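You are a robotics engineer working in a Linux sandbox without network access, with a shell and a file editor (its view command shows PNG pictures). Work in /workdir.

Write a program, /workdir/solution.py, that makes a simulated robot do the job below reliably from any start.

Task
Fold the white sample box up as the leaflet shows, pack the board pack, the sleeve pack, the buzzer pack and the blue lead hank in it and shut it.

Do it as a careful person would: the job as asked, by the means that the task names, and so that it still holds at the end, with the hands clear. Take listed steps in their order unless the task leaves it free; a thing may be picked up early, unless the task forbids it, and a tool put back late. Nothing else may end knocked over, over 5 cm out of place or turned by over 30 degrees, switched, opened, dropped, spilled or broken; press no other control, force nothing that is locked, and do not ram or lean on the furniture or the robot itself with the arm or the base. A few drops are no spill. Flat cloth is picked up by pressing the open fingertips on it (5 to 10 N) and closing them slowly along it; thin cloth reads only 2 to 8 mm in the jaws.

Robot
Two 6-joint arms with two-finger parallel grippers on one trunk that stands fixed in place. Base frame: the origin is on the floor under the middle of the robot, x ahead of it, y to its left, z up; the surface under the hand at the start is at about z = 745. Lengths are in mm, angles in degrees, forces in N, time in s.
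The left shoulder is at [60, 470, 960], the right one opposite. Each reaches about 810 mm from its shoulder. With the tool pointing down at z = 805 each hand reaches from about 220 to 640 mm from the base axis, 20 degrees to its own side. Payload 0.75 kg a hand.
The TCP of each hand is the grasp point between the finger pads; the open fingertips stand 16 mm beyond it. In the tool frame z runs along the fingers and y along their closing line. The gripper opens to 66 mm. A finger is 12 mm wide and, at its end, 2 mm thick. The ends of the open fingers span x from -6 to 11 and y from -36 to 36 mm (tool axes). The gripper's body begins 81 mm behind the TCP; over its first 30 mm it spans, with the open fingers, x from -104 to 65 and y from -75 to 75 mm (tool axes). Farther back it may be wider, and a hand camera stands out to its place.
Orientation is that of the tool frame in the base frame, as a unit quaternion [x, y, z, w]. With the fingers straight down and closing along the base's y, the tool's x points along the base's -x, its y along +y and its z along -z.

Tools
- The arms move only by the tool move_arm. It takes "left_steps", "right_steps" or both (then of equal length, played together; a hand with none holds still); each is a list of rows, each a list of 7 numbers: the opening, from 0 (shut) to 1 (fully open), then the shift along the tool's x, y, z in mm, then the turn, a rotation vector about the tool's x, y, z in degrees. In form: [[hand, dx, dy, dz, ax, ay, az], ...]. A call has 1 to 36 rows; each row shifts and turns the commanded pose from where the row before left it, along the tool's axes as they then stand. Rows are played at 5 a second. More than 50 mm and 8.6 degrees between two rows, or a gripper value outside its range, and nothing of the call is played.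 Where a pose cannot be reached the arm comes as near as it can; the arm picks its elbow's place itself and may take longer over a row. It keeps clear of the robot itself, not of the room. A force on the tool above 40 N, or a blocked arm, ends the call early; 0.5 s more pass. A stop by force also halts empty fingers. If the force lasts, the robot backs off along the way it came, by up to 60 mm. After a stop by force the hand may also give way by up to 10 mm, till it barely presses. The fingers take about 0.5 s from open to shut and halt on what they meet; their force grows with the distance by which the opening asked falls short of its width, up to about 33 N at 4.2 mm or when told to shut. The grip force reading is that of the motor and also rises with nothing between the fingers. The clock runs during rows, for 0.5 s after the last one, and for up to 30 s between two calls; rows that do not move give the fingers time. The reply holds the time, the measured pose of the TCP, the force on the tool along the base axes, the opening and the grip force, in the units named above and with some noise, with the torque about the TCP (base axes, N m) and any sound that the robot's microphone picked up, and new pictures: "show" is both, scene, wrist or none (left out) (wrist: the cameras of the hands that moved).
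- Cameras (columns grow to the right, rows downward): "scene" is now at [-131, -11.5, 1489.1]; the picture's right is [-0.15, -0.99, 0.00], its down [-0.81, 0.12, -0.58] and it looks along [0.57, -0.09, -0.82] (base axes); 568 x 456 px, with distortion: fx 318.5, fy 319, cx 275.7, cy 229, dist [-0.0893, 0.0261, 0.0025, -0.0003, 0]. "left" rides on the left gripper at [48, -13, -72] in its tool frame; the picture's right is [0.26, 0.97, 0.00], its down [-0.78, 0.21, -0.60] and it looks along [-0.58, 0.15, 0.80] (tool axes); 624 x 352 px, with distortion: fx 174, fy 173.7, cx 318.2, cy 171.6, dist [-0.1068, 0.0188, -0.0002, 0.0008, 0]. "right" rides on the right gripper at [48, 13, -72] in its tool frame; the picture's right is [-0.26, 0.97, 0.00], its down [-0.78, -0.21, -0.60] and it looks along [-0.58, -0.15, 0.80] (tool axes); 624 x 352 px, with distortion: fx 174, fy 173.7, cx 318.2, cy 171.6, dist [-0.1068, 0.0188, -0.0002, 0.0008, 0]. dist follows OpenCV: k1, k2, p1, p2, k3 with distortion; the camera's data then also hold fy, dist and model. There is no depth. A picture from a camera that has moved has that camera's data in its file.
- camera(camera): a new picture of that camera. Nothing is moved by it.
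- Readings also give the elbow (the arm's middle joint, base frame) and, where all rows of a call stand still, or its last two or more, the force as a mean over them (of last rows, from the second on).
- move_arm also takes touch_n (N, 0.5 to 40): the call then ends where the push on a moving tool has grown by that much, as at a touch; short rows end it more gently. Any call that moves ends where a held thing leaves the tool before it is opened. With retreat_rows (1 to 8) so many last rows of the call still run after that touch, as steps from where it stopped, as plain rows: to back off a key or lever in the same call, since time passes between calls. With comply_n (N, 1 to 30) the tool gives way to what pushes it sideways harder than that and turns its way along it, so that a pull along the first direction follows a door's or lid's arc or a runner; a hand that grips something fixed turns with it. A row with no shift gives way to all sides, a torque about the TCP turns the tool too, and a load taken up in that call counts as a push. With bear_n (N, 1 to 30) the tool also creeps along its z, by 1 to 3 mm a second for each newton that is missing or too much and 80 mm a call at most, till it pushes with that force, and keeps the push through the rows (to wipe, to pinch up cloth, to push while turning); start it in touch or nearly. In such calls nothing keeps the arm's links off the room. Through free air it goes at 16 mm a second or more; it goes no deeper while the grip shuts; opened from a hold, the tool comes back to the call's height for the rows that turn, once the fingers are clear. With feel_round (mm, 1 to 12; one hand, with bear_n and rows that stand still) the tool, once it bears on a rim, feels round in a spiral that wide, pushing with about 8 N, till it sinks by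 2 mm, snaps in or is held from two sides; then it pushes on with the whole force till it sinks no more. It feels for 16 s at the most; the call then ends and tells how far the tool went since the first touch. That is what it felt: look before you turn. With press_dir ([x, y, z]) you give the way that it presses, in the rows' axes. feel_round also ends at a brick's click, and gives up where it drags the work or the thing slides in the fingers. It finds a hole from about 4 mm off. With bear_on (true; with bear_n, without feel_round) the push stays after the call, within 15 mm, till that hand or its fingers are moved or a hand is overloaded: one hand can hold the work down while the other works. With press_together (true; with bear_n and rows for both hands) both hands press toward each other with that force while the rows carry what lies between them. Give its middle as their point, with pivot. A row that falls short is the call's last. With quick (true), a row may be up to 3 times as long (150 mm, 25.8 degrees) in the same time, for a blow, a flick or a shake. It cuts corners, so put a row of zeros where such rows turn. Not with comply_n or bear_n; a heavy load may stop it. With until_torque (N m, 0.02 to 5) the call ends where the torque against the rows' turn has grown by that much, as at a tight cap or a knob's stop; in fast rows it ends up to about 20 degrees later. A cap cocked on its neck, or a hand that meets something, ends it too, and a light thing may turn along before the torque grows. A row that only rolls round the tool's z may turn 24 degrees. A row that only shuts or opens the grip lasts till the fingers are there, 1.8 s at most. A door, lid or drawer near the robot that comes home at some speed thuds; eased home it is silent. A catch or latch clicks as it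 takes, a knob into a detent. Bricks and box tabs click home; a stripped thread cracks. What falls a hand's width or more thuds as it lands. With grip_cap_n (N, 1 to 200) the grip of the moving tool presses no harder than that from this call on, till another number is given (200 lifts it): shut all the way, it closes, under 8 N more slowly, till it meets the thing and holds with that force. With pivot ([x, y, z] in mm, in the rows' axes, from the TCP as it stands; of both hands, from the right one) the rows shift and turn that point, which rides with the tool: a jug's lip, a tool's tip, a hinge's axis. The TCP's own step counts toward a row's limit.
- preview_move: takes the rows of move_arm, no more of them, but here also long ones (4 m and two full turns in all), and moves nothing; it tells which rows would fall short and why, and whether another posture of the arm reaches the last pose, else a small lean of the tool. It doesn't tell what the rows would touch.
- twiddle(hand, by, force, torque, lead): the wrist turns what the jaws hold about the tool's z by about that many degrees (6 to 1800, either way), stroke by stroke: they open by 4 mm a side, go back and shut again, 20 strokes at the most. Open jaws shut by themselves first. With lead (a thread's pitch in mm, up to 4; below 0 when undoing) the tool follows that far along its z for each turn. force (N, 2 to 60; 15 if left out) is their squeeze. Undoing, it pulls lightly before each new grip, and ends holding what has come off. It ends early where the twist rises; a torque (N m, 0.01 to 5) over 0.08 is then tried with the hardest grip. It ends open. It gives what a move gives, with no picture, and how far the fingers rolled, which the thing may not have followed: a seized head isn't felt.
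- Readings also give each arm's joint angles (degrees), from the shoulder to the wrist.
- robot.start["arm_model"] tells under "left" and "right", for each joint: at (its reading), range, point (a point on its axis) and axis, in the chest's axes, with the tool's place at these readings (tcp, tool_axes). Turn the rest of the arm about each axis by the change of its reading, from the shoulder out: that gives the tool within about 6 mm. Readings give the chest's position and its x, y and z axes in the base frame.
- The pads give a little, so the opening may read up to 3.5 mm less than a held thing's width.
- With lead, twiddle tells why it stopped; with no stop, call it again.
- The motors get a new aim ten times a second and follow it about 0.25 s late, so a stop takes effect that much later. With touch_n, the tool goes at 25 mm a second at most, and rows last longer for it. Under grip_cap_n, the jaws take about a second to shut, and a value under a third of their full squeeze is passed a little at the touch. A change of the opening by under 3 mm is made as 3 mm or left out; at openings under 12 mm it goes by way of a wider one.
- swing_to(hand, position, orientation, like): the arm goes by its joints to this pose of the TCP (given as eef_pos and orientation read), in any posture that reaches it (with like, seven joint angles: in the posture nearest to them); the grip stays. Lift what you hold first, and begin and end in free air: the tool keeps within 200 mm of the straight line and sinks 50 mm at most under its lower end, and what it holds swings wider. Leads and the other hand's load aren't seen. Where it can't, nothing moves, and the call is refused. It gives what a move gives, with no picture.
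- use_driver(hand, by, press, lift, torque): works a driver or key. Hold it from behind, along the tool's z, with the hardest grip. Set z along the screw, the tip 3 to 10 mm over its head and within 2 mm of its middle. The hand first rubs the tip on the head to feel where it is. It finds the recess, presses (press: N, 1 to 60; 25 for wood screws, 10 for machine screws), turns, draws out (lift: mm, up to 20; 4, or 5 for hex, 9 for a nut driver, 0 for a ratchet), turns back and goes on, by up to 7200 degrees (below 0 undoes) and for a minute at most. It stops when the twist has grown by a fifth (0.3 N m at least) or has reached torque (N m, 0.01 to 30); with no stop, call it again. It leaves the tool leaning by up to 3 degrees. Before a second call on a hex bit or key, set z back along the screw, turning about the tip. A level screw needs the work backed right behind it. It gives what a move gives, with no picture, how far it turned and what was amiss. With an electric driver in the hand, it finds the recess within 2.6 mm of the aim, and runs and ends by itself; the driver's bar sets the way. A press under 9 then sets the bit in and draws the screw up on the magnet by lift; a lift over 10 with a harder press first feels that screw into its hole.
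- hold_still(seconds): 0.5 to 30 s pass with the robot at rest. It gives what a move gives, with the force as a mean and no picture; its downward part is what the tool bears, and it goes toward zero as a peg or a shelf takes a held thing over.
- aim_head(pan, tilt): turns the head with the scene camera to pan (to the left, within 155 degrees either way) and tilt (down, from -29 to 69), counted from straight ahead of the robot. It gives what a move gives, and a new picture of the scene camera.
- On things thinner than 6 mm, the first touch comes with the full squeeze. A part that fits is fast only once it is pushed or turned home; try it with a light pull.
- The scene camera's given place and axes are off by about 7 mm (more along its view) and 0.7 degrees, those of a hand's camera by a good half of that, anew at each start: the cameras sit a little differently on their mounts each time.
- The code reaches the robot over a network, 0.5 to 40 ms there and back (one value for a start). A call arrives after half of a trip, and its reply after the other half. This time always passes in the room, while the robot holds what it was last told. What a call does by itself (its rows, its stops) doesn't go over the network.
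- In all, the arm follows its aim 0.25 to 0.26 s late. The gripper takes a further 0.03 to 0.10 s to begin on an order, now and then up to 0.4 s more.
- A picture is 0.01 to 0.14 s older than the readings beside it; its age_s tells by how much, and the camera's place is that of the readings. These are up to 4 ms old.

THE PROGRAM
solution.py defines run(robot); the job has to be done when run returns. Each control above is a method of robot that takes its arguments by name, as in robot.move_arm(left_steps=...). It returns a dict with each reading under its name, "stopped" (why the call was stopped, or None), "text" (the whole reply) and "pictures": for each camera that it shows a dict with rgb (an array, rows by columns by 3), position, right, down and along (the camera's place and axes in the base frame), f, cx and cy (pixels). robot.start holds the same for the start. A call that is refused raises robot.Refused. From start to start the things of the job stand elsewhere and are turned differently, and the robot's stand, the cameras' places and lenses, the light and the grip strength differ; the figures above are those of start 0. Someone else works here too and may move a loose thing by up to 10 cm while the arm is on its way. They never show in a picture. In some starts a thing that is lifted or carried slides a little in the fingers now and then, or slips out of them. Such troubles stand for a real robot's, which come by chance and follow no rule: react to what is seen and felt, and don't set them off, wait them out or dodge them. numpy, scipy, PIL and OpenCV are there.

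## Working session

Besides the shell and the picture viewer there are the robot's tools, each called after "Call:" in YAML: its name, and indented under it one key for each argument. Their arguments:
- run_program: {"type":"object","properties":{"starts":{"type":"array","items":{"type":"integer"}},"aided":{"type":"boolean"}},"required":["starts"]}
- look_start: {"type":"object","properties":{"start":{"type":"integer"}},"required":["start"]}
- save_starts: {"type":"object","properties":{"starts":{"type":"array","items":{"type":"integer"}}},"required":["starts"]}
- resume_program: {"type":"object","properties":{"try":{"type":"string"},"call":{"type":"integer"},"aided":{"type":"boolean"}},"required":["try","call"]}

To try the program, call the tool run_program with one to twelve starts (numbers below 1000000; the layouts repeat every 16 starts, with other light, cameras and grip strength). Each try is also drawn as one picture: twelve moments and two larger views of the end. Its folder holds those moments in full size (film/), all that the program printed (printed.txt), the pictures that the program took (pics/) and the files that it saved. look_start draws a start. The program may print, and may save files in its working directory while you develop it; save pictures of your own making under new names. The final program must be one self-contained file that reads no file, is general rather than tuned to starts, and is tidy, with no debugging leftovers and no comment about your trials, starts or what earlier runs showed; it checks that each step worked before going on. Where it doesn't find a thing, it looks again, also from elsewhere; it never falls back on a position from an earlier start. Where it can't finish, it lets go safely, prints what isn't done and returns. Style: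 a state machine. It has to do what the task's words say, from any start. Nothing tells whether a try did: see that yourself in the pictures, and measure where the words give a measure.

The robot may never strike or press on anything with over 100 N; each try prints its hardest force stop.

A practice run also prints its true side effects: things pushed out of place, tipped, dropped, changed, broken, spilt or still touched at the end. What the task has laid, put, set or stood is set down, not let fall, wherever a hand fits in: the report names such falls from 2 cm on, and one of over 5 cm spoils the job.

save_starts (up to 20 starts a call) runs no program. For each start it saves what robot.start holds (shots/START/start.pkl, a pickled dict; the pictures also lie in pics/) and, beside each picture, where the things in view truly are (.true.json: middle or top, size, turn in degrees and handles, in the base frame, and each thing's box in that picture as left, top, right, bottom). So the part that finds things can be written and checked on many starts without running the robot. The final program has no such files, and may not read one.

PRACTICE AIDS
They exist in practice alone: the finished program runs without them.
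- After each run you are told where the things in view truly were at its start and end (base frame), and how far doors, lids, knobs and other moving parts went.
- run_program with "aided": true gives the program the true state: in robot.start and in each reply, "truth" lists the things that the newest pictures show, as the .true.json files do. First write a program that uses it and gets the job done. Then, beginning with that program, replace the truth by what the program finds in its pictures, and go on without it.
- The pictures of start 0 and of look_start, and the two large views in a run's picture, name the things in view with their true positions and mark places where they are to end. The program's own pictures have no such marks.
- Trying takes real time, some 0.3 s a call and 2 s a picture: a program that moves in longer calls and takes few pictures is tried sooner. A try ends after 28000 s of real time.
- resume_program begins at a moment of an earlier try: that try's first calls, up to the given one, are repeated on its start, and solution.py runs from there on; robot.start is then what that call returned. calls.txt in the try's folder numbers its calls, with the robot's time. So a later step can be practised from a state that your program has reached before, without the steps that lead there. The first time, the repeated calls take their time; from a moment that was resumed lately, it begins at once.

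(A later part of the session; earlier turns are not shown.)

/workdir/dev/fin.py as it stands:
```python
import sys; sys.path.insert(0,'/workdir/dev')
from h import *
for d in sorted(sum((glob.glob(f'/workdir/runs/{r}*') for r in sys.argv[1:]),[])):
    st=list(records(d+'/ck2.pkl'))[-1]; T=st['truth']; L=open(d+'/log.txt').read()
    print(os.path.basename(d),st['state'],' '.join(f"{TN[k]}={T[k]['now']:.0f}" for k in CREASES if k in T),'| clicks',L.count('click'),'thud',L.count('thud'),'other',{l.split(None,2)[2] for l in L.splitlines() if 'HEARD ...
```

```bash
cd /workdir && ls && wc -l src/* && python3 dev/fin.py 091 2>&1 | tail -40
```

```text
__pycache__
build.py
dev
dry.py
mont.py
pics
runs
shots
show.py
solution.py
src
src_old
start0
v
  117 src/a_base.py
  501 src/b_model.py
  226 src/c_motion.py
  255 src/d_bench.py
  677 src/e_job.py
    5 src/head.txt
   43 src/z_run.py
 1824 total
091_start108410 finished fw=89 top=89 in=90 bw=88 lid=94 flap=86 rs=90 rbe=90 rfe=90 rw=92 ls=90 lbe=90 lfe=90 lw=92 | clicks 2 thud 0 other set()
091_start119612 finished fw=89 top=92 in=88 bw=88 lid=93 flap=86 rs=90 rbe=89 rfe=90 rw=92 ls=90 lbe=89 lfe=90 lw=92 | clicks 2 thud 0 other set()
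091_start130813 finished fw=89 top=90 in=89 bw=88 lid=94 flap=86 rs=90 rbe=90 rfe=90 rw=91 ls=90 lbe=90 lfe=90 lw=92 | clicks 2 thud 0 other set()
091_start142014 finished fw=89 top=90 in=90 bw=88 lid=94 flap=86 rs=90 rbe=90 rfe=90 rw=92 ls=90 lbe=90 lfe=90 lw=92 | clicks 2 thud 0 other set()
091_start153215 finished fw=89 top=91 in=88 bw=89 lid=93 flap=87 rs=90 rbe=90 rfe=90 rw=92 ls=90 lbe=90 lfe=90 lw=92 | clicks 2 thud 0 other set()
091_start30000 finished fw=89 top=89 in=90 bw=88 lid=94 flap=86 rs=90 rbe=90 rfe=90 rw=93 ls=90 lbe=90 lfe=90 lw=92 | clicks 2 thud 0 other set()
091_start41201 finished fw=89 top=91 in=88 bw=88 lid=95 flap=85 rs=90 rbe=90 rfe=90 rw=92 ls=90 lbe=90 lfe=90 lw=92 | clicks 2 thud 0 other set()
091_start52402 finished fw=90 top=92 in=87 bw=88 lid=95 flap=85 rs=90 rbe=90 rfe=90 rw=92 ls=90 lbe=90 lfe=90 lw=92 | clicks 2 thud 0 other set()
091_start63604 finished fw=89 top=89 in=90 bw=88 lid=94 flap=86 rs=90 rbe=90 rfe=90 rw=92 ls=90 lbe=90 lfe=90 lw=92 | clicks 2 thud 0 other set()
091_start74805 finished fw=89 top=90 in=89 bw=88 lid=95 flap=85 rs=90 rbe=90 rfe=90 rw=93 ls=90 lbe=90 lfe=90 lw=92 | clicks 2 thud 0 other set()
091_start86006 finished fw=90 top=94 in=85 bw=88 lid=95 flap=85 rs=90 rbe=90 rfe=90 rw=93 ls=90 lbe=90 lfe=90 lw=92 | clicks 2 thud 0 other set()
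091_start97208 finished fw=89 top=90 in=89 bw=88 lid=94 flap=86 rs=90 rbe=90 rfe=90 rw=92 ls=90 lbe=89 lfe=90 lw=91 | clicks 2 thud 0 other set()
```

```bash
cd /workdir && cat src/e_job.py
```

```text
# ---------------------------------------------------------------- the job

STATES = {
    'survey': 'finding the box', 'calibrate': 'finding the box', 'clear': 'making room',
    'sides': 'sides up', 'square': 'sides up', 'ears': 'ears in', 'front': 'front wall up',
    'roll': 'inner wall into its slots', 'lock': 'inner wall into its slots', 'back': 'back wall up',
    'wings': 'wings in', 'flap': 'flap in', 'seat': 'inner wall pressed home', 'fill': 'packing',
    'shut': 'lid shut', 'inspect': 'lid shut',
}
MOST_TRIES = 6
HALF = {-1: 'left', 1: 'right'}                     # the box's left half lies toward the robot
END = {-1: 'front', 1: 'back'}
WINGS = {'left wing', 'right wing'}
STROKES = [(11, 17, 4), (13, 18, 6), (9, 17, 3), (15, 19, 8)]      # squeeze, push down, push inward (N)
BERTHS = {BOARD: (32, 30), SLEEVE: (-37, 30), BUZZER: (37, -25), HANK: (-33, -25)}


def angles_of(crease, *angles):
    """Guesses at a crease, after the one that it is as believed."""
    return [{}] + [{crease: angle} for angle in angles]


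LOCKED = {'front': 89.6, 'top': 79, 'inner': 101}
FRONTS = [{}, LOCKED] + [dict(zip(LOCKED, shape)) for shape in ((0, 0, 0), (35, 0, 0), (48, 42, 5), (48, 40, 55))]
LIDS = [{}] + [{'back': back, 'lid': lid} for back, lid in ((0, 0), (20, 10), (37, 25), (60, 50), (80, 70), (89, 92))]
DOUBTS = {'front': FRONTS, 'roll': FRONTS, 'lock': FRONTS, 'back': LIDS, 'shut': LIDS, 'inspect': LIDS}


class Pinch:
    """The left hand astride the crease of side `s`, one fingertip on the floor and the other outside."""

    LENGTH = 51.5

    def __init__(self, bench, s):
        self.bench, self.arm, self.s = bench, bench.left, s
        self.lean = max((0.15, -0.15, 0.3, -0.3, 0.45, -0.45), key=lambda lean: min(40, self.free_roll(lean)))
        self.most = self.free_roll(self.lean)
        if self.most < 20:
            raise Trouble(f'the left arm does not reach the {HALF[s]} side')

    def free_roll(self, lean):
        """How far the hand can roll if it leans so along the crease."""
        self.lean = lean
        for roll in range(0, 56, 4):
            point, axes, _, _, tip = self.way(5, 0, roll, 3)
            if not self.arm.reaches(point, axes, tip) or self.arm.solve(point, axes, tip)[4] < rad(20):
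                return roll - 4
        return 52

    def tip(self, gap):
        return V(6 * np.sign(self.lean), -self.s * gap / 2, 16)

    def way(self, inset, height, roll, gap, asked=None, down=0, inward=0):
        """The hand rolled about its inner fingertip, which is `inset` from the crease."""
        axes = turn(-self.s * rad(roll) * EY) @ tool((0, -self.lean, -1), y=EX)
        point = self.s * (86.5 - inset), 10, CARD + height + 2 * np.sin(rad(max(0, roll)))
        return self.bench.box.way(point, axes, gap if asked is None else asked, (-self.s * inward, 0, -down),
                                  self.tip(gap))

    def follow(self, inset):
        """The box has gone with the inner fingertip."""
        belief = self.bench.belief
        shift = self.arm.where(self.tip(self.arm.opening)) - self.way(inset, 0, 0, 0).point
        belief.x[belief.at['place'][:2]] += shift[:2]

    def stroke(self, angle, squeeze, down, inward):
        """Pinch the side between its edge and the floor, and roll the hand to bend it up."""
        move, arm, way = self.bench.move, self.arm, self.way
        reach, rise = self.LENGTH * np.cos(angle), self.LENGTH * np.sin(angle)
        inset, asked = JAW - reach - 4, reach - 8
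        move(arm, way(inset, 12, -2.6, JAW), Way(), free=True)
        move(arm, way(inset, 0, -2.6, JAW), way(inset, 0, -2.6, JAW, JAW, down),
             *[way(inset + 1, 0, -2.6, 62, asked, down, inward)] * 7, pace=4, grip_cap_n=squeeze)
        inset = arm.opening - reach
        self.follow(inset)
        rolls = np.r_[-2, -1.2, 0, 2, np.linspace(5, self.most, 11)]
        across = np.minimum(self.LENGTH, inset * np.sin(rad(rolls)) + rise)
        gaps = inset * np.cos(rad(rolls)) + np.sqrt(self.LENGTH ** 2 - across ** 2)
        move(arm, *[way(inset + min(3, k / 4), 0, roll, gap, asked, down - max(0, k - 8) * 0.7, inward)
                    for k, (roll, gap) in enumerate(zip(rolls, gaps))], pace=8, swing=6.5)
        wide = min(JAW, arm.opening + 4)
        move(arm, way(inset, 1, self.most, wide), way(inset, 5, self.most, wide), way(6, 8, self.most - 7, JAW),
             way(6, 14, 10, JAW), pace=8, swing=6.5)

    def fold_over(self):
        """Shut the jaws on the side, which stands it up, and twist it inward and back."""
        move, arm, way = self.bench.move, self.arm, self.way
        move(arm, way(10, 12, -2, JAW), Way(), free=True)
        move(arm, way(10, 0, -2, JAW), way(10, 0, -2, JAW, JAW, 7), pace=4)
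        move(arm, *[way(2 + 8 * gap / JAW, 0, 0, gap, gap - 3, 7) for gap in np.linspace(60, 3, 10)], *dwell(3),
             pace=8, grip_cap_n=25)
        if not 0.8 < arm.opening < 5:
            raise Trouble(f'the left hand missed the {HALF[self.s]} side')
        self.follow(2)
        move(arm, way(2, 0, min(47, self.most), 3, 0, 7))
        self.bench.wait(4)
        move(arm, way(2, 0, 0, 3, 0, 4), way(2, 3, 0, 3, 0), grip_cap_n=200)


def leaning(angle):
    """Tool axes with the jaws closing across the front wall, and the fingers leant toward the lid."""
    return tool((0, np.sin(rad(angle)), -np.cos(rad(angle))), x=-EX)


class Job(Bench):
    """The job's states. Each gives the name of the next one, or raises Trouble and is begun anew."""

    def __init__(self, robot):
        super().__init__(robot)
        self.done, self.tries = set(), Counter()

    @property
    def work_x(self):
        return np.clip(self.table.near + 75, 378, 410)

    @property
    def lid_slope(self):
        """The lid's angle to the floor: 0 on the flat blank, 180 when shut."""
        return self.belief.angle('back') + self.belief.angle('lid')

    def survey(self):
        self.park(self.left, self.right)
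        self.belief.suppose(self.belief.at['place'], (420, 150, 0), (30, 30, 0.2))
        self.belief.table = find_table(self.belief, self.overview(turns=180))
        return 'calibrate'

    def calibrate(self):
        self.belief.forget()
        self.overview(moved=0, turns=180)
        x, y = self.belief['place'][:2]
        x = np.clip(x, 340, self.table.foot - 200)
        for arm, target in ((self.left, V(x, np.clip(y, 100, 240), TABLE)),
                            (self.right, V(x, np.clip(y - 130, -40, 60), TABLE))):
            self.calibrate_arm(arm, target)
            self.park(arm)
        self.locate('scene', moved=0)
        self.belief.freeze()
        return 'clear'

    def clear(self):
        """Move the packs off the part of the table where the box is folded."""
        for _ in range(8):
            self.spots.clear()
            self.find_packs(self.overview(), PACKS)
            for pack in self.loose:
                if pack not in self.spots:
                    self.seek(pack)
            strays = [pack for pack, spot in self.spots.items() if spot.point[1] > -160]
            if not strays:
                return 'sides'
            for pack in sorted(strays, key=lambda pack: norm(self.spots[pack].point - shoulder('right'))):
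                self.pick(pack)
                self.put_aside(28)
            self.park(self.right)
        raise Trouble('the packs stay in the way')

    # ------------------------------------------------------------ the two sides

    def raise_side(self, s):
        """Bend a side up stroke by stroke, then grip it by its faces and fold it over. The grip stays."""
        side, height = HALF[s] + ' side', 70
        for stroke in range(10):
            pinch, aimed = Pinch(self, s), self.box.origin
            self.travel(self.left, pinch.way(10, 55, 0, JAW), height=height)
            self.locate('left', 'scene', guesses=angles_of(side, 0, 15, 30, 50, 75))
            self.belief.bend(side, self.belief.angle(side))
            if norm(self.box.origin - aimed) > 20:
                continue
            if self.belief.angle(side) > 31:
                pinch.fold_over()
                return pinch
            pinch.stroke(rad(max(0, self.belief.angle(side))), *STROKES[stroke // 2 % len(STROKES)])
            height = 0
        raise Trouble(f'the {side} does not come up')

    def side_room(self, s):
        """How much room the hand has at a side, before the robot's stand or the leaflet."""
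        x = self.box.point(s * 138, 10, 0)[0]
        return self.table.foot - 77 - x if s > 0 else x - max(247, self.table.near - 50)

    def x_for_side(self, s):
        """How far ahead the blank should lie for the hand to have room at a side."""
        near, _, foot, _ = self.table
        return max(near + 85, 392) if s < 0 else max(near + 75, min(385, foot - 215))

    def sides(self):
        self.locate('scene')
        flat = sorted((s for s in HALF if HALF[s] + ' side' not in self.done), key=self.side_room, reverse=True)
        for s in flat:
            pinch = self.raise_side(s)
            self.carry(self.left, self.work_x if s == flat[-1] else self.x_for_side(-s), 200)
            self.move(self.left, pinch.way(24, 3, 0, 52), *dwell(3), pinch.way(24, 75, 0, 52), pace=15)
            side = HALF[s] + ' side'
            self.belief.bend(side, 75)
            self.locate('left', 'scene', guesses=angles_of(side, 55, 30))
            if self.belief.angle(side) < 50:
                raise Trouble(f'the {side} does not stay up')
            self.belief.bend(side, self.belief.angle(side), 3)
            self.done.add(side)
        return 'square'

    # ------------------------------------------------------------ holding the box

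    def hold_side(self):
        """The left hand grips the side that faces the robot."""
        if self.holding.get(self.left) != 'side':
            self.approach(self.left, self.box.way((-88, 52, 74), tool((0, -.5, -1), x=EY), 44), self.headroom)
            self.move(self.left, self.box.way((-88, 28, 26)), pace=10)
            self.grip(self.left, 0.8, 5, 'the left side', grip_cap_n=200)
            self.move(self.left, self.box.way((-86.5, 28, 26)))
            self.holding[self.left] = 'side'

    def at_front(self, pitch=0.0, height=20, opening=None):
        return self.panel('floor', pitch).way((0, -75.7, height), tool((.2, 0, -1), x=-EX), opening)

    def hold_front(self):
        """The left hand lets go, and the right hand grips the finished front wall."""
        self.release(self.left)
        if self.holding.get(self.right) != 'front':
            self.approach(self.right, self.at_front(height=80, opening=40))
            self.move(self.right, self.at_front(), pace=12)
            self.grip(self.right, 6, 12, 'the front wall', grip_cap_n=200)
            self.holding[self.right] = 'front'

    def pin(self):
        """The right hand presses the blank's front end on the table."""
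        if self.holding.get(self.right) != 'end':
            self.bring(self.left, self.work_x, 200)
            self.approach(self.right, self.box.way((0, -195, 70), tool((.25, .8, -1), y=(1, -.2, 0)), 60))
            self.move(self.right, self.box.way((0, -180, 14)), Way(), free=True)
            self.move(self.right, self.box.way((0, -180, 5)), Way(push=-10 * EZ), pace=4)
            self.holding[self.right] = 'end'

    def release(self, arm):
        """Let go of the box and draw the hand back along its fingers."""
        if self.holding.pop(arm, None):
            self.move(arm, *dwell(4, opening=max(30, arm.opening), push=0), arm.withdrawn(55), pace=14)

    def bring(self, arm, x, y):
        """Find the box, and slide it to a place unless it is about there."""
        self.locate('scene', 'left', 'right')
        if norm(self.box.origin[:2] - (x, y)) > 22 or abs(self.belief['place'][2]) > rad(7):
            (self.hold_side if arm is self.left else self.hold_front)()
            self.carry(arm, x, y)
            self.locate('scene', arm.hand)
        self.release(arm)

    @contextlib.contextmanager
    def tipped(self, pitch):
        """While the right hand tips the box forward, which raises the lid's end to the left hand."""
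        ways = [self.at_front(angle) for angle in np.linspace(0, pitch, 7)]
        self.move(self.right, *ways)
        try:
            yield
        finally:
            self.release(self.left)
            if norm(self.right.pose(self.right.goal.q)[0] - ways[0].point) > 2:
                self.move(self.right, *ways[::-1])

    # ------------------------------------------------------------ squaring the sides, and the ears

    def push_over(self, s):
        """Lay a side over inward with one fingertip and keep it there, so that it springs back to upright."""
        arm, tip, hardest = self.left, V(0, s * JAW / 2, 16), 14 if s > 0 else 11

        def way(angle, force=0.0, toward=None):
            a, b, lean = rad(angle), rad(toward or angle), rad(13.8) * np.clip((angle - 70) / 50, 0, 1)
            point = s * (86.5 + 36 * np.cos(a) + 1.5 * np.sin(a)), 10, 1.5 + 36 * np.sin(a) - 1.5 * np.cos(a)
            return self.box.way(point, tool((s * np.sin(lean), -.1, -np.cos(lean)), y=EX), JAW,
                                force * V(-s * np.sin(b), 0, np.cos(b)), tip)

        above = self.box.way((s * 112, 10, 75), tool((0, -.1, -1), y=EX), JAW, 0, tip)
        self.approach(arm, above, 75)
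        self.move(arm, self.box.way((s * 122, 10, 55), tip=tip), self.box.way((s * 122, 10, 30), tip=tip), pace=12)
        self.move(arm, way(70), *[way(angle, angle / 35) for angle in range(80, 131, 10)], way(140, 5),
                  way(153, hardest - 4, 160), *[way(153, hardest, 165)] * 3, pace=6)
        self.wait(22)
        self.move(arm, *[way(angle) for angle in range(150, 79, -10)], above, pace=10)

    def square(self):
        self.pin()
        for s in (1, -1):
            side, ears = HALF[s] + ' side', [f'{HALF[s]} {end} ear' for end in END.values()]
            for _ in range(3):
                if self.belief.angle(side) < 86:
                    self.push_over(s)
                    self.belief.bend(side, 90, 5)
                    for ear in ears:
                        self.belief.bend(ear, -28, 12)
                    self.locate('left', 'scene', moved=10)
            if self.belief.angle(side) < 84:
                raise Trouble(f'the {side} does not stay upright')
        return 'ears'

    def fold_ear(self, s, e):
        """Grip an ear by its faces, twist it well past square about its upright crease, and feel that it stays."""
        arm, ear = self.left, f'{HALF[s]} {END[e]} ear'

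        def way(angle, height=28, opening=None):
            out = V(-s * np.sin(rad(angle)), e * np.cos(rad(angle)), 0)
            point = V(86.5 * s, 75.8 * e, height) + out * (37.5 + 5.5 * flip)
            return self.box.way(point, tool(-EZ, x=flip * out), opening)

        def felt(angle, height, opening):
            self.move(arm, way(angle, 62, opening), Way(), way(angle, height), *dwell(5, opening=0), pace=12, swing=8,
< truncated lines 307-398 >
...60, 36, 20, 20), way(75, 36, 12, 40),
                      way(90, 36, 8, 50), pace=8)
        else:
            self.move(arm, astride((-180, 90), (-201, 45)), astride((-119, 73), (-140, 28)),
                      astride((-89, 73), (-110, 28), 1), astride((-61, 83), (-82, 38), 4), pace=10)
            self.move(arm, astride((-48, 74), (-82, 38), 4, 1), astride((-40, 56), (-82, 38), 4, 3), pace=8)
        # A stiff inner crease is bent over the ears' edges, by letting the front wall lean out a little.
        out = 2.5 if unbent else 0
        self.move(arm, astride((-41, 47), (-88, 44), 1 - out, 4), astride((-43, 37), (-90, 37), -out, 4.5),
                  astride((-46, 26), (-89, 29), -1 - out, 4.5), pace=6)
        # The inner wall's edge drags on the floor, and jams unless it is pushed low down.
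        self.move(arm, astride((-52, 17), (-86, 22), -1, 2), astride((-60, 12), (-83, 16)),
                  box.way((0, -75.8, 15), leaning(0), 0, 0), pace=6)
        self.slide_home(0)
        return 'lock'

    def slide_home(self, x):
        """Pinch both walls together, then slide down them with a light grip, which draws the tabs into their slots."""
        arm, box = self.right, self.box
        self.move(arm, *dwell(5, opening=0), grip_cap_n=200)
        for squeeze, height in ((10, 20), (14, 14), (18, 8)):
            if 6 < arm.opening < 12 and self.heard.count('click') < 2:
                self.move(arm, *dwell(3), grip_cap_n=squeeze)
                self.move(arm, box.way((x, -75.8, height), push=-squeeze * EZ), *dwell(8), pace=3)
        self.move(arm, Way(push=0), *dwell(4, opening=25), box.way((x, -75.8, 95)), grip_cap_n=200)
        if self.see_front(LOCKED) < 80:
            raise Trouble('the inner wall does not stay down')

    def lock(self):
        """Unless both tabs have clicked, slide the inner wall home over each."""
        for x in (-40, 40):
            if self.heard.count('click') < 2:
                self.hold_side()
                self.approach(self.right, self.box.way((x, -75.8, 80), leaning(0), 36), guesses=FRONTS)
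                if self.belief.angle('front') < 80:
                    return 'roll'
                self.move(self.right, self.box.way((x, -75.8, 26)), pace=12)
                self.slide_home(x)
        if self.heard.count('click') < 2 and self.tries['lock'] < 3:
            raise Trouble('the tabs have not clicked home')
        for name, angle in LOCKED.items():
            self.belief.bend(name, angle)
        return 'back'

    # ------------------------------------------------------------ the back wall, the wings and the flap

    def at_flap(self, off=0.0, pitch=0.0, opening=None, push=0.0, **angles):
        return self.panel('flap', pitch, angles).way((0, 296 + off, 0), tool(-EY, x=-EX), opening, -push * EY)

    def back(self):
        """The left hand takes the lid by its flap and raises it with the back wall."""
        left, right, back, lid = self.left, self.right, self.belief.angle('back') - 2, self.belief.angle('lid') - 1
        if back > 30:
            return 'wings'
        self.hold_front()
        self.carry(right, 389, 25)
        pitch = np.clip(27 - back - lid, 0, 30)
        self.travel(left, self.at_flap(55, pitch, JAW, back=back, lid=lid), max(140, self.headroom))
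        with self.tipped(pitch):
            self.move(left, self.at_flap(0, pitch, back=back, lid=lid))
            self.holding[left] = 'flap'
            self.grip(left, 0.8, 5, 'the flap', 6)
            stages = [(pitch * max(0, 1 - 2 * k), back + (88 - back) * k, lid + (8 - lid) * min(1, 3 * k))
                      for k in np.linspace(0, 1, 22)]
            raising = [self.at_flap(0, pitch, back=back, lid=lid) for pitch, back, lid in stages]
            levelling = [self.at_front(pitch) for pitch, _, _ in stages]
            self.play({left: left.line(raising, 30, 7), right: right.line(levelling, 30, 7)})
            self.wait(15)
            self.move(left, self.at_flap(back=88, lid=16), pace=8)
            self.move(left, *[self.at_flap(push=10 * np.sin(np.pi * k), back=88 - 50 * k, lid=16 + 44 * k)
                              for k in np.linspace(0, 1, 12)])
            self.wait(4)
            self.move(left, *[self.at_flap(back=38, lid=60 - 35 * k) for k in np.linspace(0, 1, 8)], pace=30)
        self.belief.bend('back', 37)
        self.belief.bend('lid', 25)
        self.locate('scene', 'left', guesses=LIDS[:3])
        if self.belief.angle('back') < 30:
            raise Trouble('the back wall does not stay up')
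        return 'wings'

    def fold_wing(self, s):
        """Grip a wing from the lid's end and twist it so far that it rests a little past square."""
        arm, wing = self.left, HALF[s] + ' wing'
        fingers = V(-s * np.sin(rad(30)), -np.cos(rad(30)), 0)

        def way(angle, off=0.0, opening=None):
            frame = self.panel(wing, pitch, {wing: angle})
            return frame.way(V(s * 118, 245, 0) - off * fingers, tool(fingers, x=-s * EX), opening)

        self.carry(self.right, *((365, 30, 18) if s > 0 else (389, 30, -5)))
        self.locate('scene', 'right', guesses=angles_of(wing, 45, 88))
        start, pitch = self.belief.angle(wing), np.clip(74 - self.lid_slope, 0, 30)
        self.travel(arm, way(start, 50, JAW), 240)
        with self.tipped(pitch):
            self.move(arm, way(start))
            self.holding[arm] = wing
            self.grip(arm, 0.8, 5, 'the ' + wing, 6)
            self.move(arm, *[way(angle) for angle in np.linspace(start, 164, 23)], swing=8)
            self.wait(15)
            self.move(arm, *[way(angle) for angle in np.linspace(164, 94, 10)], swing=8)
        self.belief.bend(wing, 92)
        self.locate('scene', 'left', guesses=angles_of(wing, 30, 0))
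        if self.belief.angle(wing) < 84:
            raise Trouble(f'the {wing} does not stay in')
        self.belief.bend(wing, 92, 1.5)
        self.done.add(wing)

    def bend_flap(self, far, rest, lowered):
        """Bend the flap so far that it springs back to `rest`, while the back wall is lowered by an angle."""
        arm, back, start = self.left, self.belief.angle('back'), self.belief.angle('flap')
        self.travel(arm, self.at_flap(52, opening=JAW), 250)
        self.move(arm, self.at_flap(2))
        self.holding[arm] = 'flap'
        self.grip(arm, 0.8, 5, 'the flap', 6)
        for relaxed, stages in ((start, np.linspace(0, 1, 16)), (rest + 2, np.linspace(1, 0, 9))):
            self.move(arm, *[self.at_flap(2, back=back - lowered * k, flap=relaxed + (far - relaxed) * k)
                             for k in stages], swing=8)
        self.release(arm)
        self.belief.bend('flap', rest)
        self.locate('scene', 'left', guesses=angles_of('flap', start))
        if abs(self.belief.angle('flap') - rest) > 18:
            raise Trouble('the flap does not stay where it was bent')

    def see_flap(self):
        """Take the box to where the left hand reaches the flap, and tell how far that is bent."""
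        self.hold_front()
        self.carry(self.right, 389, 30, -5)
        self.locate('scene', 'right', guesses=angles_of('flap', 0, 25, 53, 72))
        return self.belief.angle('flap')

    def wings(self):
        """Fold the wings in. A flap that is in already would be in the fingers' way, and is bent out again."""
        if self.tries['flap'] and self.see_flap() > 20:
            self.bend_flap(-50, 0, 0)
        self.hold_front()
        for s in (1, -1):
            if HALF[s] + ' wing' not in self.done:
                self.fold_wing(s)
        return 'flap'

    def flap(self):
        if self.see_flap() < 40:
            self.bend_flap(110, 53, self.belief.angle('back') - 16)
        return 'seat'

    def seat(self):
        """Press the inner wall fully home by its upper edge, with the two fingertips staggered across it."""
        arm = self.right
        self.bring(arm, self.work_x, -10)
        self.park(self.left, height=self.headroom)
        self.approach(arm, self.box.way((0, -25, 80), DOWN, 44))
        above = self.box.way((0, -70, 66), rz(rad(60)) @ DOWN, 14)
        self.move(arm, above, Way(), swing=8, free=True)
        for force in V(22, 25) - 2 * self.tries['seat']:
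            self.move(arm, self.box.way((0, -70, 54)), *[Way(push=-k * force * EZ) for k in (0.4, 0.7, 1, 1)], pace=4)
            self.wait(4)
            sunk = arm.lag()[2]
            self.move(arm, Way(push=-force / 2 * EZ), Way(push=0), above)
            if sunk > 6:
                raise Trouble('the fingertips slid off the front wall')
        self.move(arm, self.box.way((0, -70, 90)))
        self.belief.bend('top', 89)
        self.belief.bend('inner', 90)
        return 'fill'

    # ------------------------------------------------------------ packing and shutting

    def berth(self, pack):
        """The place on the box's floor that is nearest to a pack's own and clear of the packs already there."""
        places = grid((-39, -27), (40, 32), 1)[..., :2].reshape(-1, 2)
        room = np.full(len(places), 8.0)
        for other, spot in self.packed.items():
            size = span(other, spot.yaw) + span(pack, 0)
            room = np.minimum(room, (np.abs(places - spot.point[:2]) - size / 2 - (0, 4)).max(1))
        return self.box.point(*places[np.argmax(room - 0.2 * norm(places - BERTHS[pack], axis=1))], CARD)

    def in_box_frame(self, spot):
        return Spot(self.box.local(spot.point), spot.yaw - self.belief['place'][2])

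    def stow(self, pack):
        """Set a pack down in its berth, and look that it lies there clear of where the wings come down."""
        self.pick(pack)
        self.done.add(pack)
        for _ in range(3):
            berth, yaw = self.berth(pack), self.belief['place'][2]
            self.hover(berth, yaw, 63)
            # With the pack hiding much of it, this view only tells whether the box is still there.
            self.locate('right', 'scene')
            if norm(self.berth(pack) - berth) < 16:
                break
        else:
            raise Trouble('the box keeps moving')
        self.set_down(berth, yaw, 71)
        spot = self.find_inside(pack)
        if not spot:
            raise Trouble(f'the {pack.name} is not seen in the box')
        spot = self.in_box_frame(spot)
        if abs(spot.point[0]) + span(pack, spot.yaw)[0] / 2 > 77:
            raise Trouble(f'the {pack.name} lies too near a side')
        self.packed[pack] = spot

    def fallen_in(self, pack):
        """Where a pack that was lost on its way lies in the box, or None."""
        for x in (50, -20):
            point = self.box.point(x, -5, 100)
            self.travel(self.right, Way(point, self.right.eased(point, DOWN), JAW), 100)
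            spot = self.find_inside(pack)
            if spot:
                return spot
        return None

    def fill(self):
        """Stow the packs. One that has fallen into the box is taken up again, unless that keeps failing."""
        self.bring(self.right, self.work_x, -10)
        self.park(self.left, height=self.headroom)
        for pack in self.loose:
            spot = pack in self.done and self.fallen_in(pack)
            if spot and self.tries['fill'] > 3:
                self.packed[pack] = self.in_box_frame(spot)
                continue
            if spot:
                self.spots[pack] = spot
            self.stow(pack)
        return 'shut'

    def behind_lid(self, back, lid, on_lid=0.0, on_wall=0.0, off=0.0):
        """The left hand's way with one fingertip behind the back wall and the other behind the lid."""
        box, angles = self.box, {'back': back, 'lid': lid}
        wall, top = self.panel('back', angles=angles), self.panel('lid', angles=angles)
        low = box.local(wall.point(0, 111, -CARD / 2))
        high = min((box.local(top.point(0, y, -CARD / 2)) for y in np.arange(170, 200, 0.5)),
                   key=lambda point: abs(norm(point - low) - JAW))
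        axes = leaning(max(28, deg(np.arctan2(low[1] - high[1], high[2] - low[2]))) - 90)
        return box.way(high + axes[:, 1] * JAW / 2 - off * axes[:, 2], axes, JAW,
                       on_lid * top.axes[:, 2] @ box.axes - on_wall * EY)

    def shut(self):
        """The left hand brings the lid over, the right hand tucks the flap in and presses the lid down."""
        left, right, astride, behind = self.left, self.right, self.astride, self.behind_lid
        if WINGS - self.done:
            return 'wings'
        self.bring(right, self.work_x, -10)
        self.approach(right, self.box.way((0, -110, 75), leaning(45), 0), 75)
        self.move(right, self.box.way((0, -90, 38)), self.box.way((0, -82, 38)), pace=10)
        self.locate('scene', 'right', moved=3)
        box, back, lid = self.box, self.belief.angle('back'), self.belief.angle('lid')
        start = behind(back, lid, off=70)
        self.travel(left, start._replace(point=start.point + 60 * box.axes[:, 1]), 240)
        self.move(left, start, behind(back, lid, off=5), free=True)
        closing = [behind(back + (90 - back) * k, lid + (35 - lid) * k, 2 * k) for k in np.linspace(0, 1, 12)]
        closing += [behind(90, 35 + 31 * k, 3, 1.5 * (1 - k)) for k in np.linspace(0, 1, 10)]
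        self.move(left, *closing[:-3], Way())
        if left.lag()[2] < -2:
            self.done -= WINGS
            raise Trouble('a wing has caught on a side')
        self.move(left, *closing[-3:])
        for name, angle in (('back', 90), ('lid', 66)):
            self.belief.bend(name, angle)
        self.move(right, box.way((0, -130, 42)), box.way((0, -135, 140), leaning(20)), astride((-38, 145), (-104, 145)),
                  astride((-38, 106), (-103, 95), 0, 1), pace=15)
        self.move(left, box.way((0, 85, 80), leaning(-45), JAW, 0), box.way((0, 100, 75), opening=0), Way(),
                  box.way((0, 90, 46)), box.way((0, 77, 46)), pace=8)
        self.move(right, astride((-35, 106), (-92, 95), 0, .5), astride((-33, 106), (-82, 92), 0, .5),
                  astride((-30, 106), (-74, 88), .5, .5), astride((-28, 106), (-66, 84), 1, .5),
                  astride((-28, 106), (-62, 81), 1.5, .5), pace=4)
        self.move(right, astride((-31, 96), (-63, 71), 1.5, 1), astride((-34, 84), (-66, 59), 1.5, 1), pace=4)
        self.move(right, astride((-36, 76), (-76, 60), 0, 1.5), astride((-40, 70), (-86, 64), 0, 2),
                  astride((-42, 54), (-88, 60), 0, 3), pace=4)
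        self.wait(25)
        self.move(left, box.way((0, 140, 70)), pace=10)
        self.move(right, Way(push=0), box.way((0, -100, 120)), pace=10)
        for name, angle in (('back', 89), ('lid', 92), ('flap', 88)):
            self.belief.bend(name, angle)
        return 'inspect'

    def inspect(self):
        self.park(self.left, self.right)
        self.wait(10)
        self.overview(guesses=LIDS)
        return 'finished' if self.lid_slope > 174 else 'shut'
```

```bash
cd /workdir && sed -n 300,402p src/e_job.py
```

```text
        def way(angle, height=28, opening=None):
            out = V(-s * np.sin(rad(angle)), e * np.cos(rad(angle)), 0)
            point = V(86.5 * s, 75.8 * e, height) + out * (37.5 + 5.5 * flip)
            return self.box.way(point, tool(-EZ, x=flip * out), opening)

        def felt(angle, height, opening):
            self.move(arm, way(angle, 62, opening), Way(), way(angle, height), *dwell(5, opening=0), pace=12, swing=8,
                      grip_cap_n=200)
            if 0.8 < arm.opening < 5:
                return True
            self.move(arm, *dwell(3, opening=opening), way(angle, 75))
            return False

        for flip in (-1, 1):
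            if arm.follows([way(angle) for angle in range(-15, 156, 10)]):
                break
        else:
            raise Trouble(f'the left arm does not reach the {ear}')
        self.approach(arm, way(-10, 75, 56), 75)
        start = next((angle for angle in (-10, 65) if felt(angle, 28, 56)), None)
        if start is None:
            raise Trouble(f'the left hand missed the {ear}')
        self.move(arm, *[way(angle) for angle in np.linspace(start, 147, 21)], swing=8)
        self.wait(12)
        self.belief.bend(ear, 87.5, 1.5)
        self.belief.bend(HALF[s] + ' side', 89.5, 1.5)
        self.move(arm, *[way(angle) for angle in np.linspace(147, 88, 9)], *dwell(3, opening=24), swing=8)
        if not felt(88, 40, 24):
            raise Trouble(f'the {ear} does not stay in')
        self.move(arm, *dwell(3, opening=20), way(88, 75))
        self.done.add(ear)

    def ears(self):
        self.pin()
        for e in (1, -1):
            for s in (1, -1):
                if f'{HALF[s]} {END[e]} ear' not in self.done:
                    self.fold_ear(s, e)
        self.release(self.right)
        return 'front'

    # ------------------------------------------------------------ the front wall

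    def see_front(self, expected):
        """How far up the front wall is."""
        self.locate('right', 'scene', guesses=[expected] + FRONTS[1:])
        return self.belief.angle('front')

    def front(self):
        """The left hand lifts the blank so that the right fingers get under its front end and push the wall up."""
        left, right = self.left, self.right
        if self.belief.angle('front') > 20:
            return 'roll'
        self.hold_side()
        self.carry(left, self.work_x, 130)
        self.approach(right, self.box.way((-10, -215, 60), leaning(40), 0))
        box, (p, R) = self.box, left.pose(left.goal.q)
        self.move(right, box.way((-10, -202, 14)), Way(), free=True)
        self.move(left, Way(p + 30 * EZ, turn(box.axes[:, 0] * rad(-5)) @ R), pace=8)
        self.move(right, box.way((-10, -182, 10)), pace=8)
        self.play({right: right.line([box.way((-10, -170, 18)), box.way((-5, -150, 30))], pace=4),
                   left: left.line([Way(p, R)], pace=4)})
        if left.lag()[2] < -9:
            raise Trouble('the box has slid in the left hand')
        self.move(right, box.way((0, -125, 36)), box.way((10, -105, 40)), box.way((10, -83, 40), push=3 * EY),
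                  box.way((10, -200, 40), push=0), box.way((10, -215, 95)), pace=8)
        if self.see_front({'front': 35}) < 20:
            raise Trouble('the front wall does not come up')
        return 'roll'

    def astride(self, upper, lower, forward=0.0, down=0.0):
        """The right hand's way with its two fingertips at these (y, z) in the box's middle plane."""
        upper, lower = V(0, *upper), V(0, *lower)
        gap = upper - lower
        return self.box.way((upper + lower) / 2, leaning(deg(np.arctan2(gap[2], gap[1]))), min(JAW, norm(gap)),
                            (0, forward, -down))

    def roll(self):
        """One finger keeps the front wall up while the other turns the inner wall over and down."""
        arm, astride, front = self.right, self.astride, self.belief.angle('front')
        if not 20 <= front < 80:
            return 'front' if front < 20 else 'lock'
        self.hold_side()
        self.carry(self.left, self.work_x, 25)
        self.approach(arm, self.box.way((0, -205, 95), leaning(40), 0), 95)
        box, self.heard = self.box, ''

        def way(angle, radius, lean, opening):
            a = rad(angle)
            normal = V(0, np.cos(a), -np.sin(a))
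            point = V(0, -76 + radius * np.sin(a), 52 + radius * np.cos(a)) - 4.5 * normal
            return box.way(point, leaning(lean), opening, 4 * normal, V(0, opening / 2, 16))

        unbent = self.belief.angle('top') + self.belief.angle('inner') < 15
        if unbent:
            # The fingertips keep to the inner wall's face, since they would catch in a crease.
            sweep = [(130, front - 11)] + [(80, angle) for angle in np.linspace(front - 11, 86, 6)]
            self.move(arm, *[box.way((0, -79 - r * np.cos(rad(a)), r * np.sin(rad(a)))) for r, a in sweep], pace=10)
            self.move(arm, way(15, 31, 40, 0), way(35, 36, 30, 0), way(60, 36, 20, 20), way(75, 36, 12, 40),
                      way(90, 36, 8, 50), pace=8)
        else:
            self.move(arm, astride((-180, 90), (-201, 45)), astride((-119, 73), (-140, 28)),
                      astride((-89, 73), (-110, 28), 1), astride((-61, 83), (-82, 38), 4), pace=10)
```

```bash
cd /workdir && cat src/d_bench.py src/z_run.py src/head.txt
```

```text
# ---------------------------------------------------------------- finding and handling the things

# Calibration poses about a target: along and across the line from the shoulder, height, the two leans, spin.
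CALIBRATION = [(0, 0, 140, 0, 0, 130), (50, 10, 80, .5, 0, -40), (-50, 0, 80, .25, -.35, 85),
               (0, 40, 80, .1, .35, 180), (40, -50, 80, .45, -.25, -120)]
HEAD_AIMS = [(5, 52), (22, 48), (-12, 48), (5, 62)]


class Bench(Rig):
    """The rig with what it knows of the table, the box and the packs."""

    def __init__(self, robot):
        super().__init__(robot)
        self.holding = {}       # arm: the part of the box that it holds
        self.spots = {}         # pack: where it lies on the table
        self.packed = {}        # pack: where it lies in the box, in the box's frame
        self.load = None        # the pack in the right hand, and its frame at the fingertips

    @property
    def table(self):
        return self.belief.table

    @property
    def loose(self):
        return [pack for pack in PACKS if pack not in self.packed]

    @property
    def box(self):
        """The frame on the table under the middle of the box's floor."""
        x, y, yaw, rise = self.belief['box'][:4]
        return Frame(rz(yaw), V(x, y, TABLE + rise))

    def panel(self, name, pitch=0.0, angles=None):
        """The flat blank's frame as it rides on a panel, with the box tipped about its front edge."""
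        R, t = (part[NUMBER[name]] for part in self.belief.frames(self.belief.bent(angles or {})))
        Q, edge = turn(self.box.axes[:, 0] * rad(pitch)), self.box.point(0, -80.5, 0)
        return Frame(Q @ R, edge + Q @ (t - edge))

    @property
    def headroom(self):
        """The height at which fingertips pass over all of the box."""
        return max(80, self.belief.rim()[:, 2].max() - TABLE + 35)

    def sight(self, camera, moved=None, guesses=({},), turns=40, aim=None):
        """Fit the box to a new picture, from each guess at its creases; search if it is not where it was."""
        view, belief = self.look(camera, aim), self.belief
        belief.loosen((3 if self.holding else 6) if moved is None else moved)
        for name in set().union(*guesses):
            belief.bend(name, belief.angle(name), 7)
        fit = belief.best_fit(view, guesses)
        if not fit.sound and turns:
            lost = copy.deepcopy(belief)
            lost.suppose(lost.at['place'], lost.search(view, rad(np.arange(-turns, turns + 1, 5))), (15, 15, 0.1))
            fit = max(fit, lost.best_fit(view, guesses), key=lambda f: f.merit)
        if fit.sound:
            belief.adopt(fit)
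        return view if fit.sound else None

    def locate(self, *cameras, **options):
        """Find the box with the first of the cameras that shows it."""
        for camera in cameras:
            view = self.sight(camera, **options)
            if view:
                return view
        raise Trouble('the box is not seen')

    def overview(self, **options):
        """Find the box with the head camera, turning the head if need be."""
        for aim in HEAD_AIMS:
            view = self.sight('scene', aim=aim, **options)
            if view:
                return view
        raise Trouble('the box is not seen')

    def approach(self, arm, way, height=80, **options):
        """Go to a way that is clear of the box, and look from there."""
        aimed = self.box.origin
        self.travel(arm, way, height)
        self.locate(arm.hand, 'scene', **options)
        if norm(self.box.origin - aimed) > 20:
            raise Trouble('the box has moved')

    def calibrate_arm(self, arm, target):
        """Learn an arm's joint errors and its camera's mount from views of the blank."""
        belief, out = self.belief, unit((target - shoulder(arm.hand)) * [1, 1, 0])
        across, used = np.cross(EZ, out) * SIDE[arm.hand], 0
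        for along, aside, height, lean, tilt, spin in CALIBRATION:
            point = target + along * out + aside * across + height * EZ
            axes = tool(lean * out + tilt * across - EZ, x=np.cos(rad(spin)) * out + np.sin(rad(spin)) * across)
            self.travel(arm, Way(point, arm.eased(point, axes), JAW), height=75)
            view, guesses = self.look(arm.hand), np.tile(belief.x, (3, 1))
            guesses[:, belief.at[arm.hand + ' joints'][3]] += rad([0, -4, 4])
            fit = max((belief.fit(view, guess) for guess in guesses[:1 if used else 3]), key=lambda f: f.merit)
            if fit.sound:
                belief.adopt(fit)
                used += 1
        if used < 4:
            raise Trouble(f'the {arm.hand} camera does not show the blank')

    def carry(self, arm, x, y, yaw=0.0):
        """Slide the box, which the arm grips, to a place."""
        box, (p, R) = self.box, arm.pose(arm.goal.q)
        there = Frame(rz(rad(yaw)), V(x, y, box.origin[2]))
        self.move(arm, there.way(box.local(p), box.axes.T @ R), pace=12, swing=3)
        self.belief.x[self.belief.at['place']] = x, y, rad(yaw)
        self.belief.loosen(2)

    def grip(self, arm, low, high, what, rows=5, **options):
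        """Shut the jaws, and check that they hold something of the right thickness."""
        self.move(arm, *dwell(rows, opening=0), **options)
        if not low < arm.opening < high:
            raise Trouble(f'the {arm.hand} hand missed {what}')

    # ------------------------------------------------------------ packs

    def find_packs(self, view, packs):
        """Note where some packs show on the table."""
        near, right, foot, _ = self.table
        for pack in sorted(packs, key=lambda pack: pack is SLEEVE):
            taken = [spot.point for other, spot in self.spots.items() if other is not pack]
            spot = find_on_table(self.belief, view, pack, (near, right), (foot + 90, 400), 2.5, taken)
            if spot:
                self.spots[pack] = spot

    def find_inside(self, pack):
        """Where the right hand's camera shows a pack in the box, or None."""
        view = self.sight('right') or self.look('right')
        return find_in_box(self.belief, view, pack, [self.box.point(*spot.point) for spot in self.packed.values()])

    def find_again(self, pack, spot, trust):
        """Where the right hand's camera shows a pack near a spot, or None."""
        if spot.point[2] > TABLE:
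            return self.find_inside(pack)
        return find_on_table(self.belief, self.look('right'), pack, spot.point[:2] - 45, spot.point[:2] + 45, 1.5,
                             [other.point for other in self.spots.values()], trust)

    def seek(self, pack):
        """Look for a pack with the head camera, then with the right hand's camera from several places."""
        self.spots.pop(pack, None)
        self.park(self.right)
        self.find_packs(self.look('scene'), self.loose)
        for x, y in ((360, -260), (460, -200), (460, -70), (360, -120)):
            if pack not in self.spots:
                point = V(x, y, TABLE + 150)
                self.travel(self.right, Way(point, self.right.eased(point, DOWN), JAW), height=150)
                self.find_packs(self.look('right'), [pack])
        if pack not in self.spots:
            raise Trouble(f'the {pack.name} is not found')

    def over(self, spot, height):
        """The way with the right hand's jaws across a pack."""
        along = V(np.cos(spot.yaw), np.sin(spot.yaw), 0)
        axes = tool(-EZ, x=-along if along @ (1, 0.3, 0) > 0 else along)
        point = spot.point + height * EZ
        return Way(point, self.right.eased(point, axes))

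    def in_reach(self, spot):
        return norm((spot.point - shoulder('right'))[:2]) < 610

    def drag(self, pack):
        """Press on a pack that lies too far off and draw it nearer."""
        arm, spot = self.right, self.spots[pack]
        off = (spot.point - shoulder('right')) * [1, 1, 0]
        back = unit(-unit(off) - 0.3 * EY)
        start = spot.point + 6 * back + pack.height * EZ
        end = start + back * (norm(off) - 555)
        tip = V(6, 0, 16)
        axes = arm.eased(start, tool(-EZ - 0.4 * back, x=back), tip)
        self.move(arm, Way(start + 12 * EZ, axes, 22, tip=tip), free=True)
        self.move(arm, Way(start, tip=tip), *dwell(2, push=-6 * EZ), Way(push=2 * back - 6 * EZ), Way(end, tip=tip),
                  Way(push=0), Way(end + 30 * EZ, tip=tip), pace=8)
        self.spots[pack] = spot._replace(point=spot.point + end - start)

    def grasp(self, pack, spot):
        """Go down on a pack and grip it across its width; if that fails, open and rise again."""
        arm, way = self.right, self.over(spot, 4)
        by_the_box = np.abs(self.box.local(spot.point)[:2]).max() < 140
        rise, opening = (58, pack.width + 12) if by_the_box else (32, JAW)
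        way = way._replace(point=way.point + EZ * abs(way.axes[2, 1]) * pack.width / 2, opening=opening)
        self.travel(arm, way._replace(point=way.point + rise * EZ), height=rise + 4)
        self.move(arm, way, Way(), pace=10)
        if arm.lag()[2] > -8:
            self.move(arm, *dwell(6, opening=0), grip_cap_n=20)
            if abs(arm.opening - pack.width + 1.5) < 6:
                p, R = arm.pose(arm.q)
                self.load = pack, Frame(R.T @ rz(spot.yaw), R.T @ (spot.point - p))
                return True
        self.move(arm, *dwell(4, opening=opening), Way(way.point + 66 * EZ))
        return False

    def pick(self, pack):
        """Find a pack from close by, draw it nearer if need be, and grip it.

        The hand's shade may hide a rim's colour, so that is not insisted on once a second look has borne the place out.
        """
        arm = self.right
        for attempt, height in enumerate((85, 85, 85, 110, 85, 110, 85, 110)):
            if pack not in self.spots:
                self.seek(pack)
            spot = self.spots.pop(pack)
            above, out = self.over(spot, height), unit((spot.point - shoulder('right')) * [1, 1, 0])
            axes = above.axes if self.in_reach(spot) else arm.eased(above.point, tool(0.4 * out - EZ, x=-out))
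            self.travel(arm, Way(above.point, axes, JAW), height=85)
            seen = self.find_again(pack, spot, 0.55 if attempt else 0)
            if not seen:
                continue
            self.spots[pack] = seen
            if norm(seen.point - spot.point) > 22:
                continue
            if not self.in_reach(seen):
                self.drag(pack)
                continue
            if self.grasp(pack, seen):
                del self.spots[pack]
                return
        raise Trouble(f'the {pack.name} cannot be picked up')

    def over_place(self, point, yaw, height):
        """The way that has the gripped pack at a height over a place."""
        (pack, held), arm = self.load, self.right
        R, tip = arm.pose(arm.goal.q)[1], TIP + held.origin
        lengthwise = rz(yaw) if (R @ held.axes)[:, 0] @ rz(yaw)[:, 0] > 0 else rz(yaw + np.pi)
        axes = arm.eased(point, lengthwise @ held.axes.T, tip)
        tilt = np.abs((axes @ held.axes)[2, :2]) @ (pack.length / 2, pack.width / 2)
        return Way(point + EZ * (height + tilt), axes, tip=tip)

    def hover(self, point, yaw, height):
        """Lift the gripped pack and carry it over a place."""
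        pack, way, p = self.load[0], self.over_place(point, yaw, height), self.right.pose(self.right.goal.q)[0]
        self.move(self.right, Way(V(*p[:2], point[2] + height + 4)), way, Way(), swing=6)
        if self.right.opening < pack.width - 10:
            raise Trouble(f'the {pack.name} slipped out')

    def set_down(self, point, yaw, height):
        """Set the gripped pack down on a place, let go of it and rise to a height."""
        arm, pack, way = self.right, self.load[0], self.over_place(point, yaw, 0)
        self.move(arm, way._replace(point=way.point + 12 * EZ), Way(), pace=12)
        self.move(arm, way._replace(point=way.point + arm.lag() * [1, 1, 0]), Way(push=-2 * EZ), Way(), pace=5)
        self.load = None
        self.move(arm, *dwell(4, opening=pack.width + 7, push=0), way._replace(point=way.point + height * EZ),
                  pace=12, grip_cap_n=200)

    def put_aside(self, height):
        pack, place = self.load[0], self.free_place()
        self.hover(place, 0, height)
        self.set_down(place, 0, 36)
        self.spots[pack] = Spot(place, 0.0)

    def free_place(self):
        """A place on the right of the table, clear of the other packs."""
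        near, right, _, _ = self.table
        places = grid((max(near + 50, 300), max(right + 42, -380)), (min(near + 270, 540), -175), 5).reshape(-1, 3)
        room = np.min([np.full(len(places), 95)] + [norm(places - s.point, axis=1) for s in self.spots.values()], 0)
        return places[np.argmax(room - 0.05 * norm(places - (350, -300, TABLE), axis=1))]

    # ------------------------------------------------------------ going from state to state

    def let_go(self):
        """Set down what is carried, open the hands, draw them back along the fingers and park them."""
        if self.load and abs(self.right.opening - self.load[0].width) < 10:
            with contextlib.suppress(Trouble):
                self.put_aside(66)
        self.load = None
        self.holding.clear()
        for arm in (self.right, self.left):
            with contextlib.suppress(Trouble):
                self.move(arm, *dwell(4, opening=min(JAW, arm.opening + 20), push=0), grip_cap_n=200)
        for arm in sorted((self.right, self.left), key=lambda arm: -arm.where()[2]):
            with contextlib.suppress(Trouble):
                self.move(arm, arm.withdrawn(50), pace=12, free=True)
            with contextlib.suppress(Trouble):
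                self.park(arm, height=self.headroom)

    def step(self, state):
        """Carry out a state and give the next one. After trouble, let go and see how the box is now."""
        self.tries[state] += 1
        try:
            return getattr(self, state)()
        except Trouble as trouble:
            self.note(state, trouble)
        self.let_go()
        with contextlib.suppress(Trouble):
            self.overview(moved=12, guesses=DOUBTS.get(state, [{}]))
        return state

    @staticmethod
    def note(state, trouble):
        print(f'{state}: {trouble}')


def run(robot):
    job, state = Job(robot), 'survey'
    while state != 'finished' and job.tries[state] < MOST_TRIES:
        state = job.step(state)
    if state != 'finished':
        job.let_go()
        print('Not done:', ', '.join(dict.fromkeys(list(STATES.values())[list(STATES).index(state):])))
"""Fold the sample box as its leaflet shows, pack the four packs in it and shut it.

The job is a state machine (class Job). The box is modelled as hinged panels, whose outline is fitted to the
pictures; the same fit calibrates the arms and cameras at the start.
"""
```

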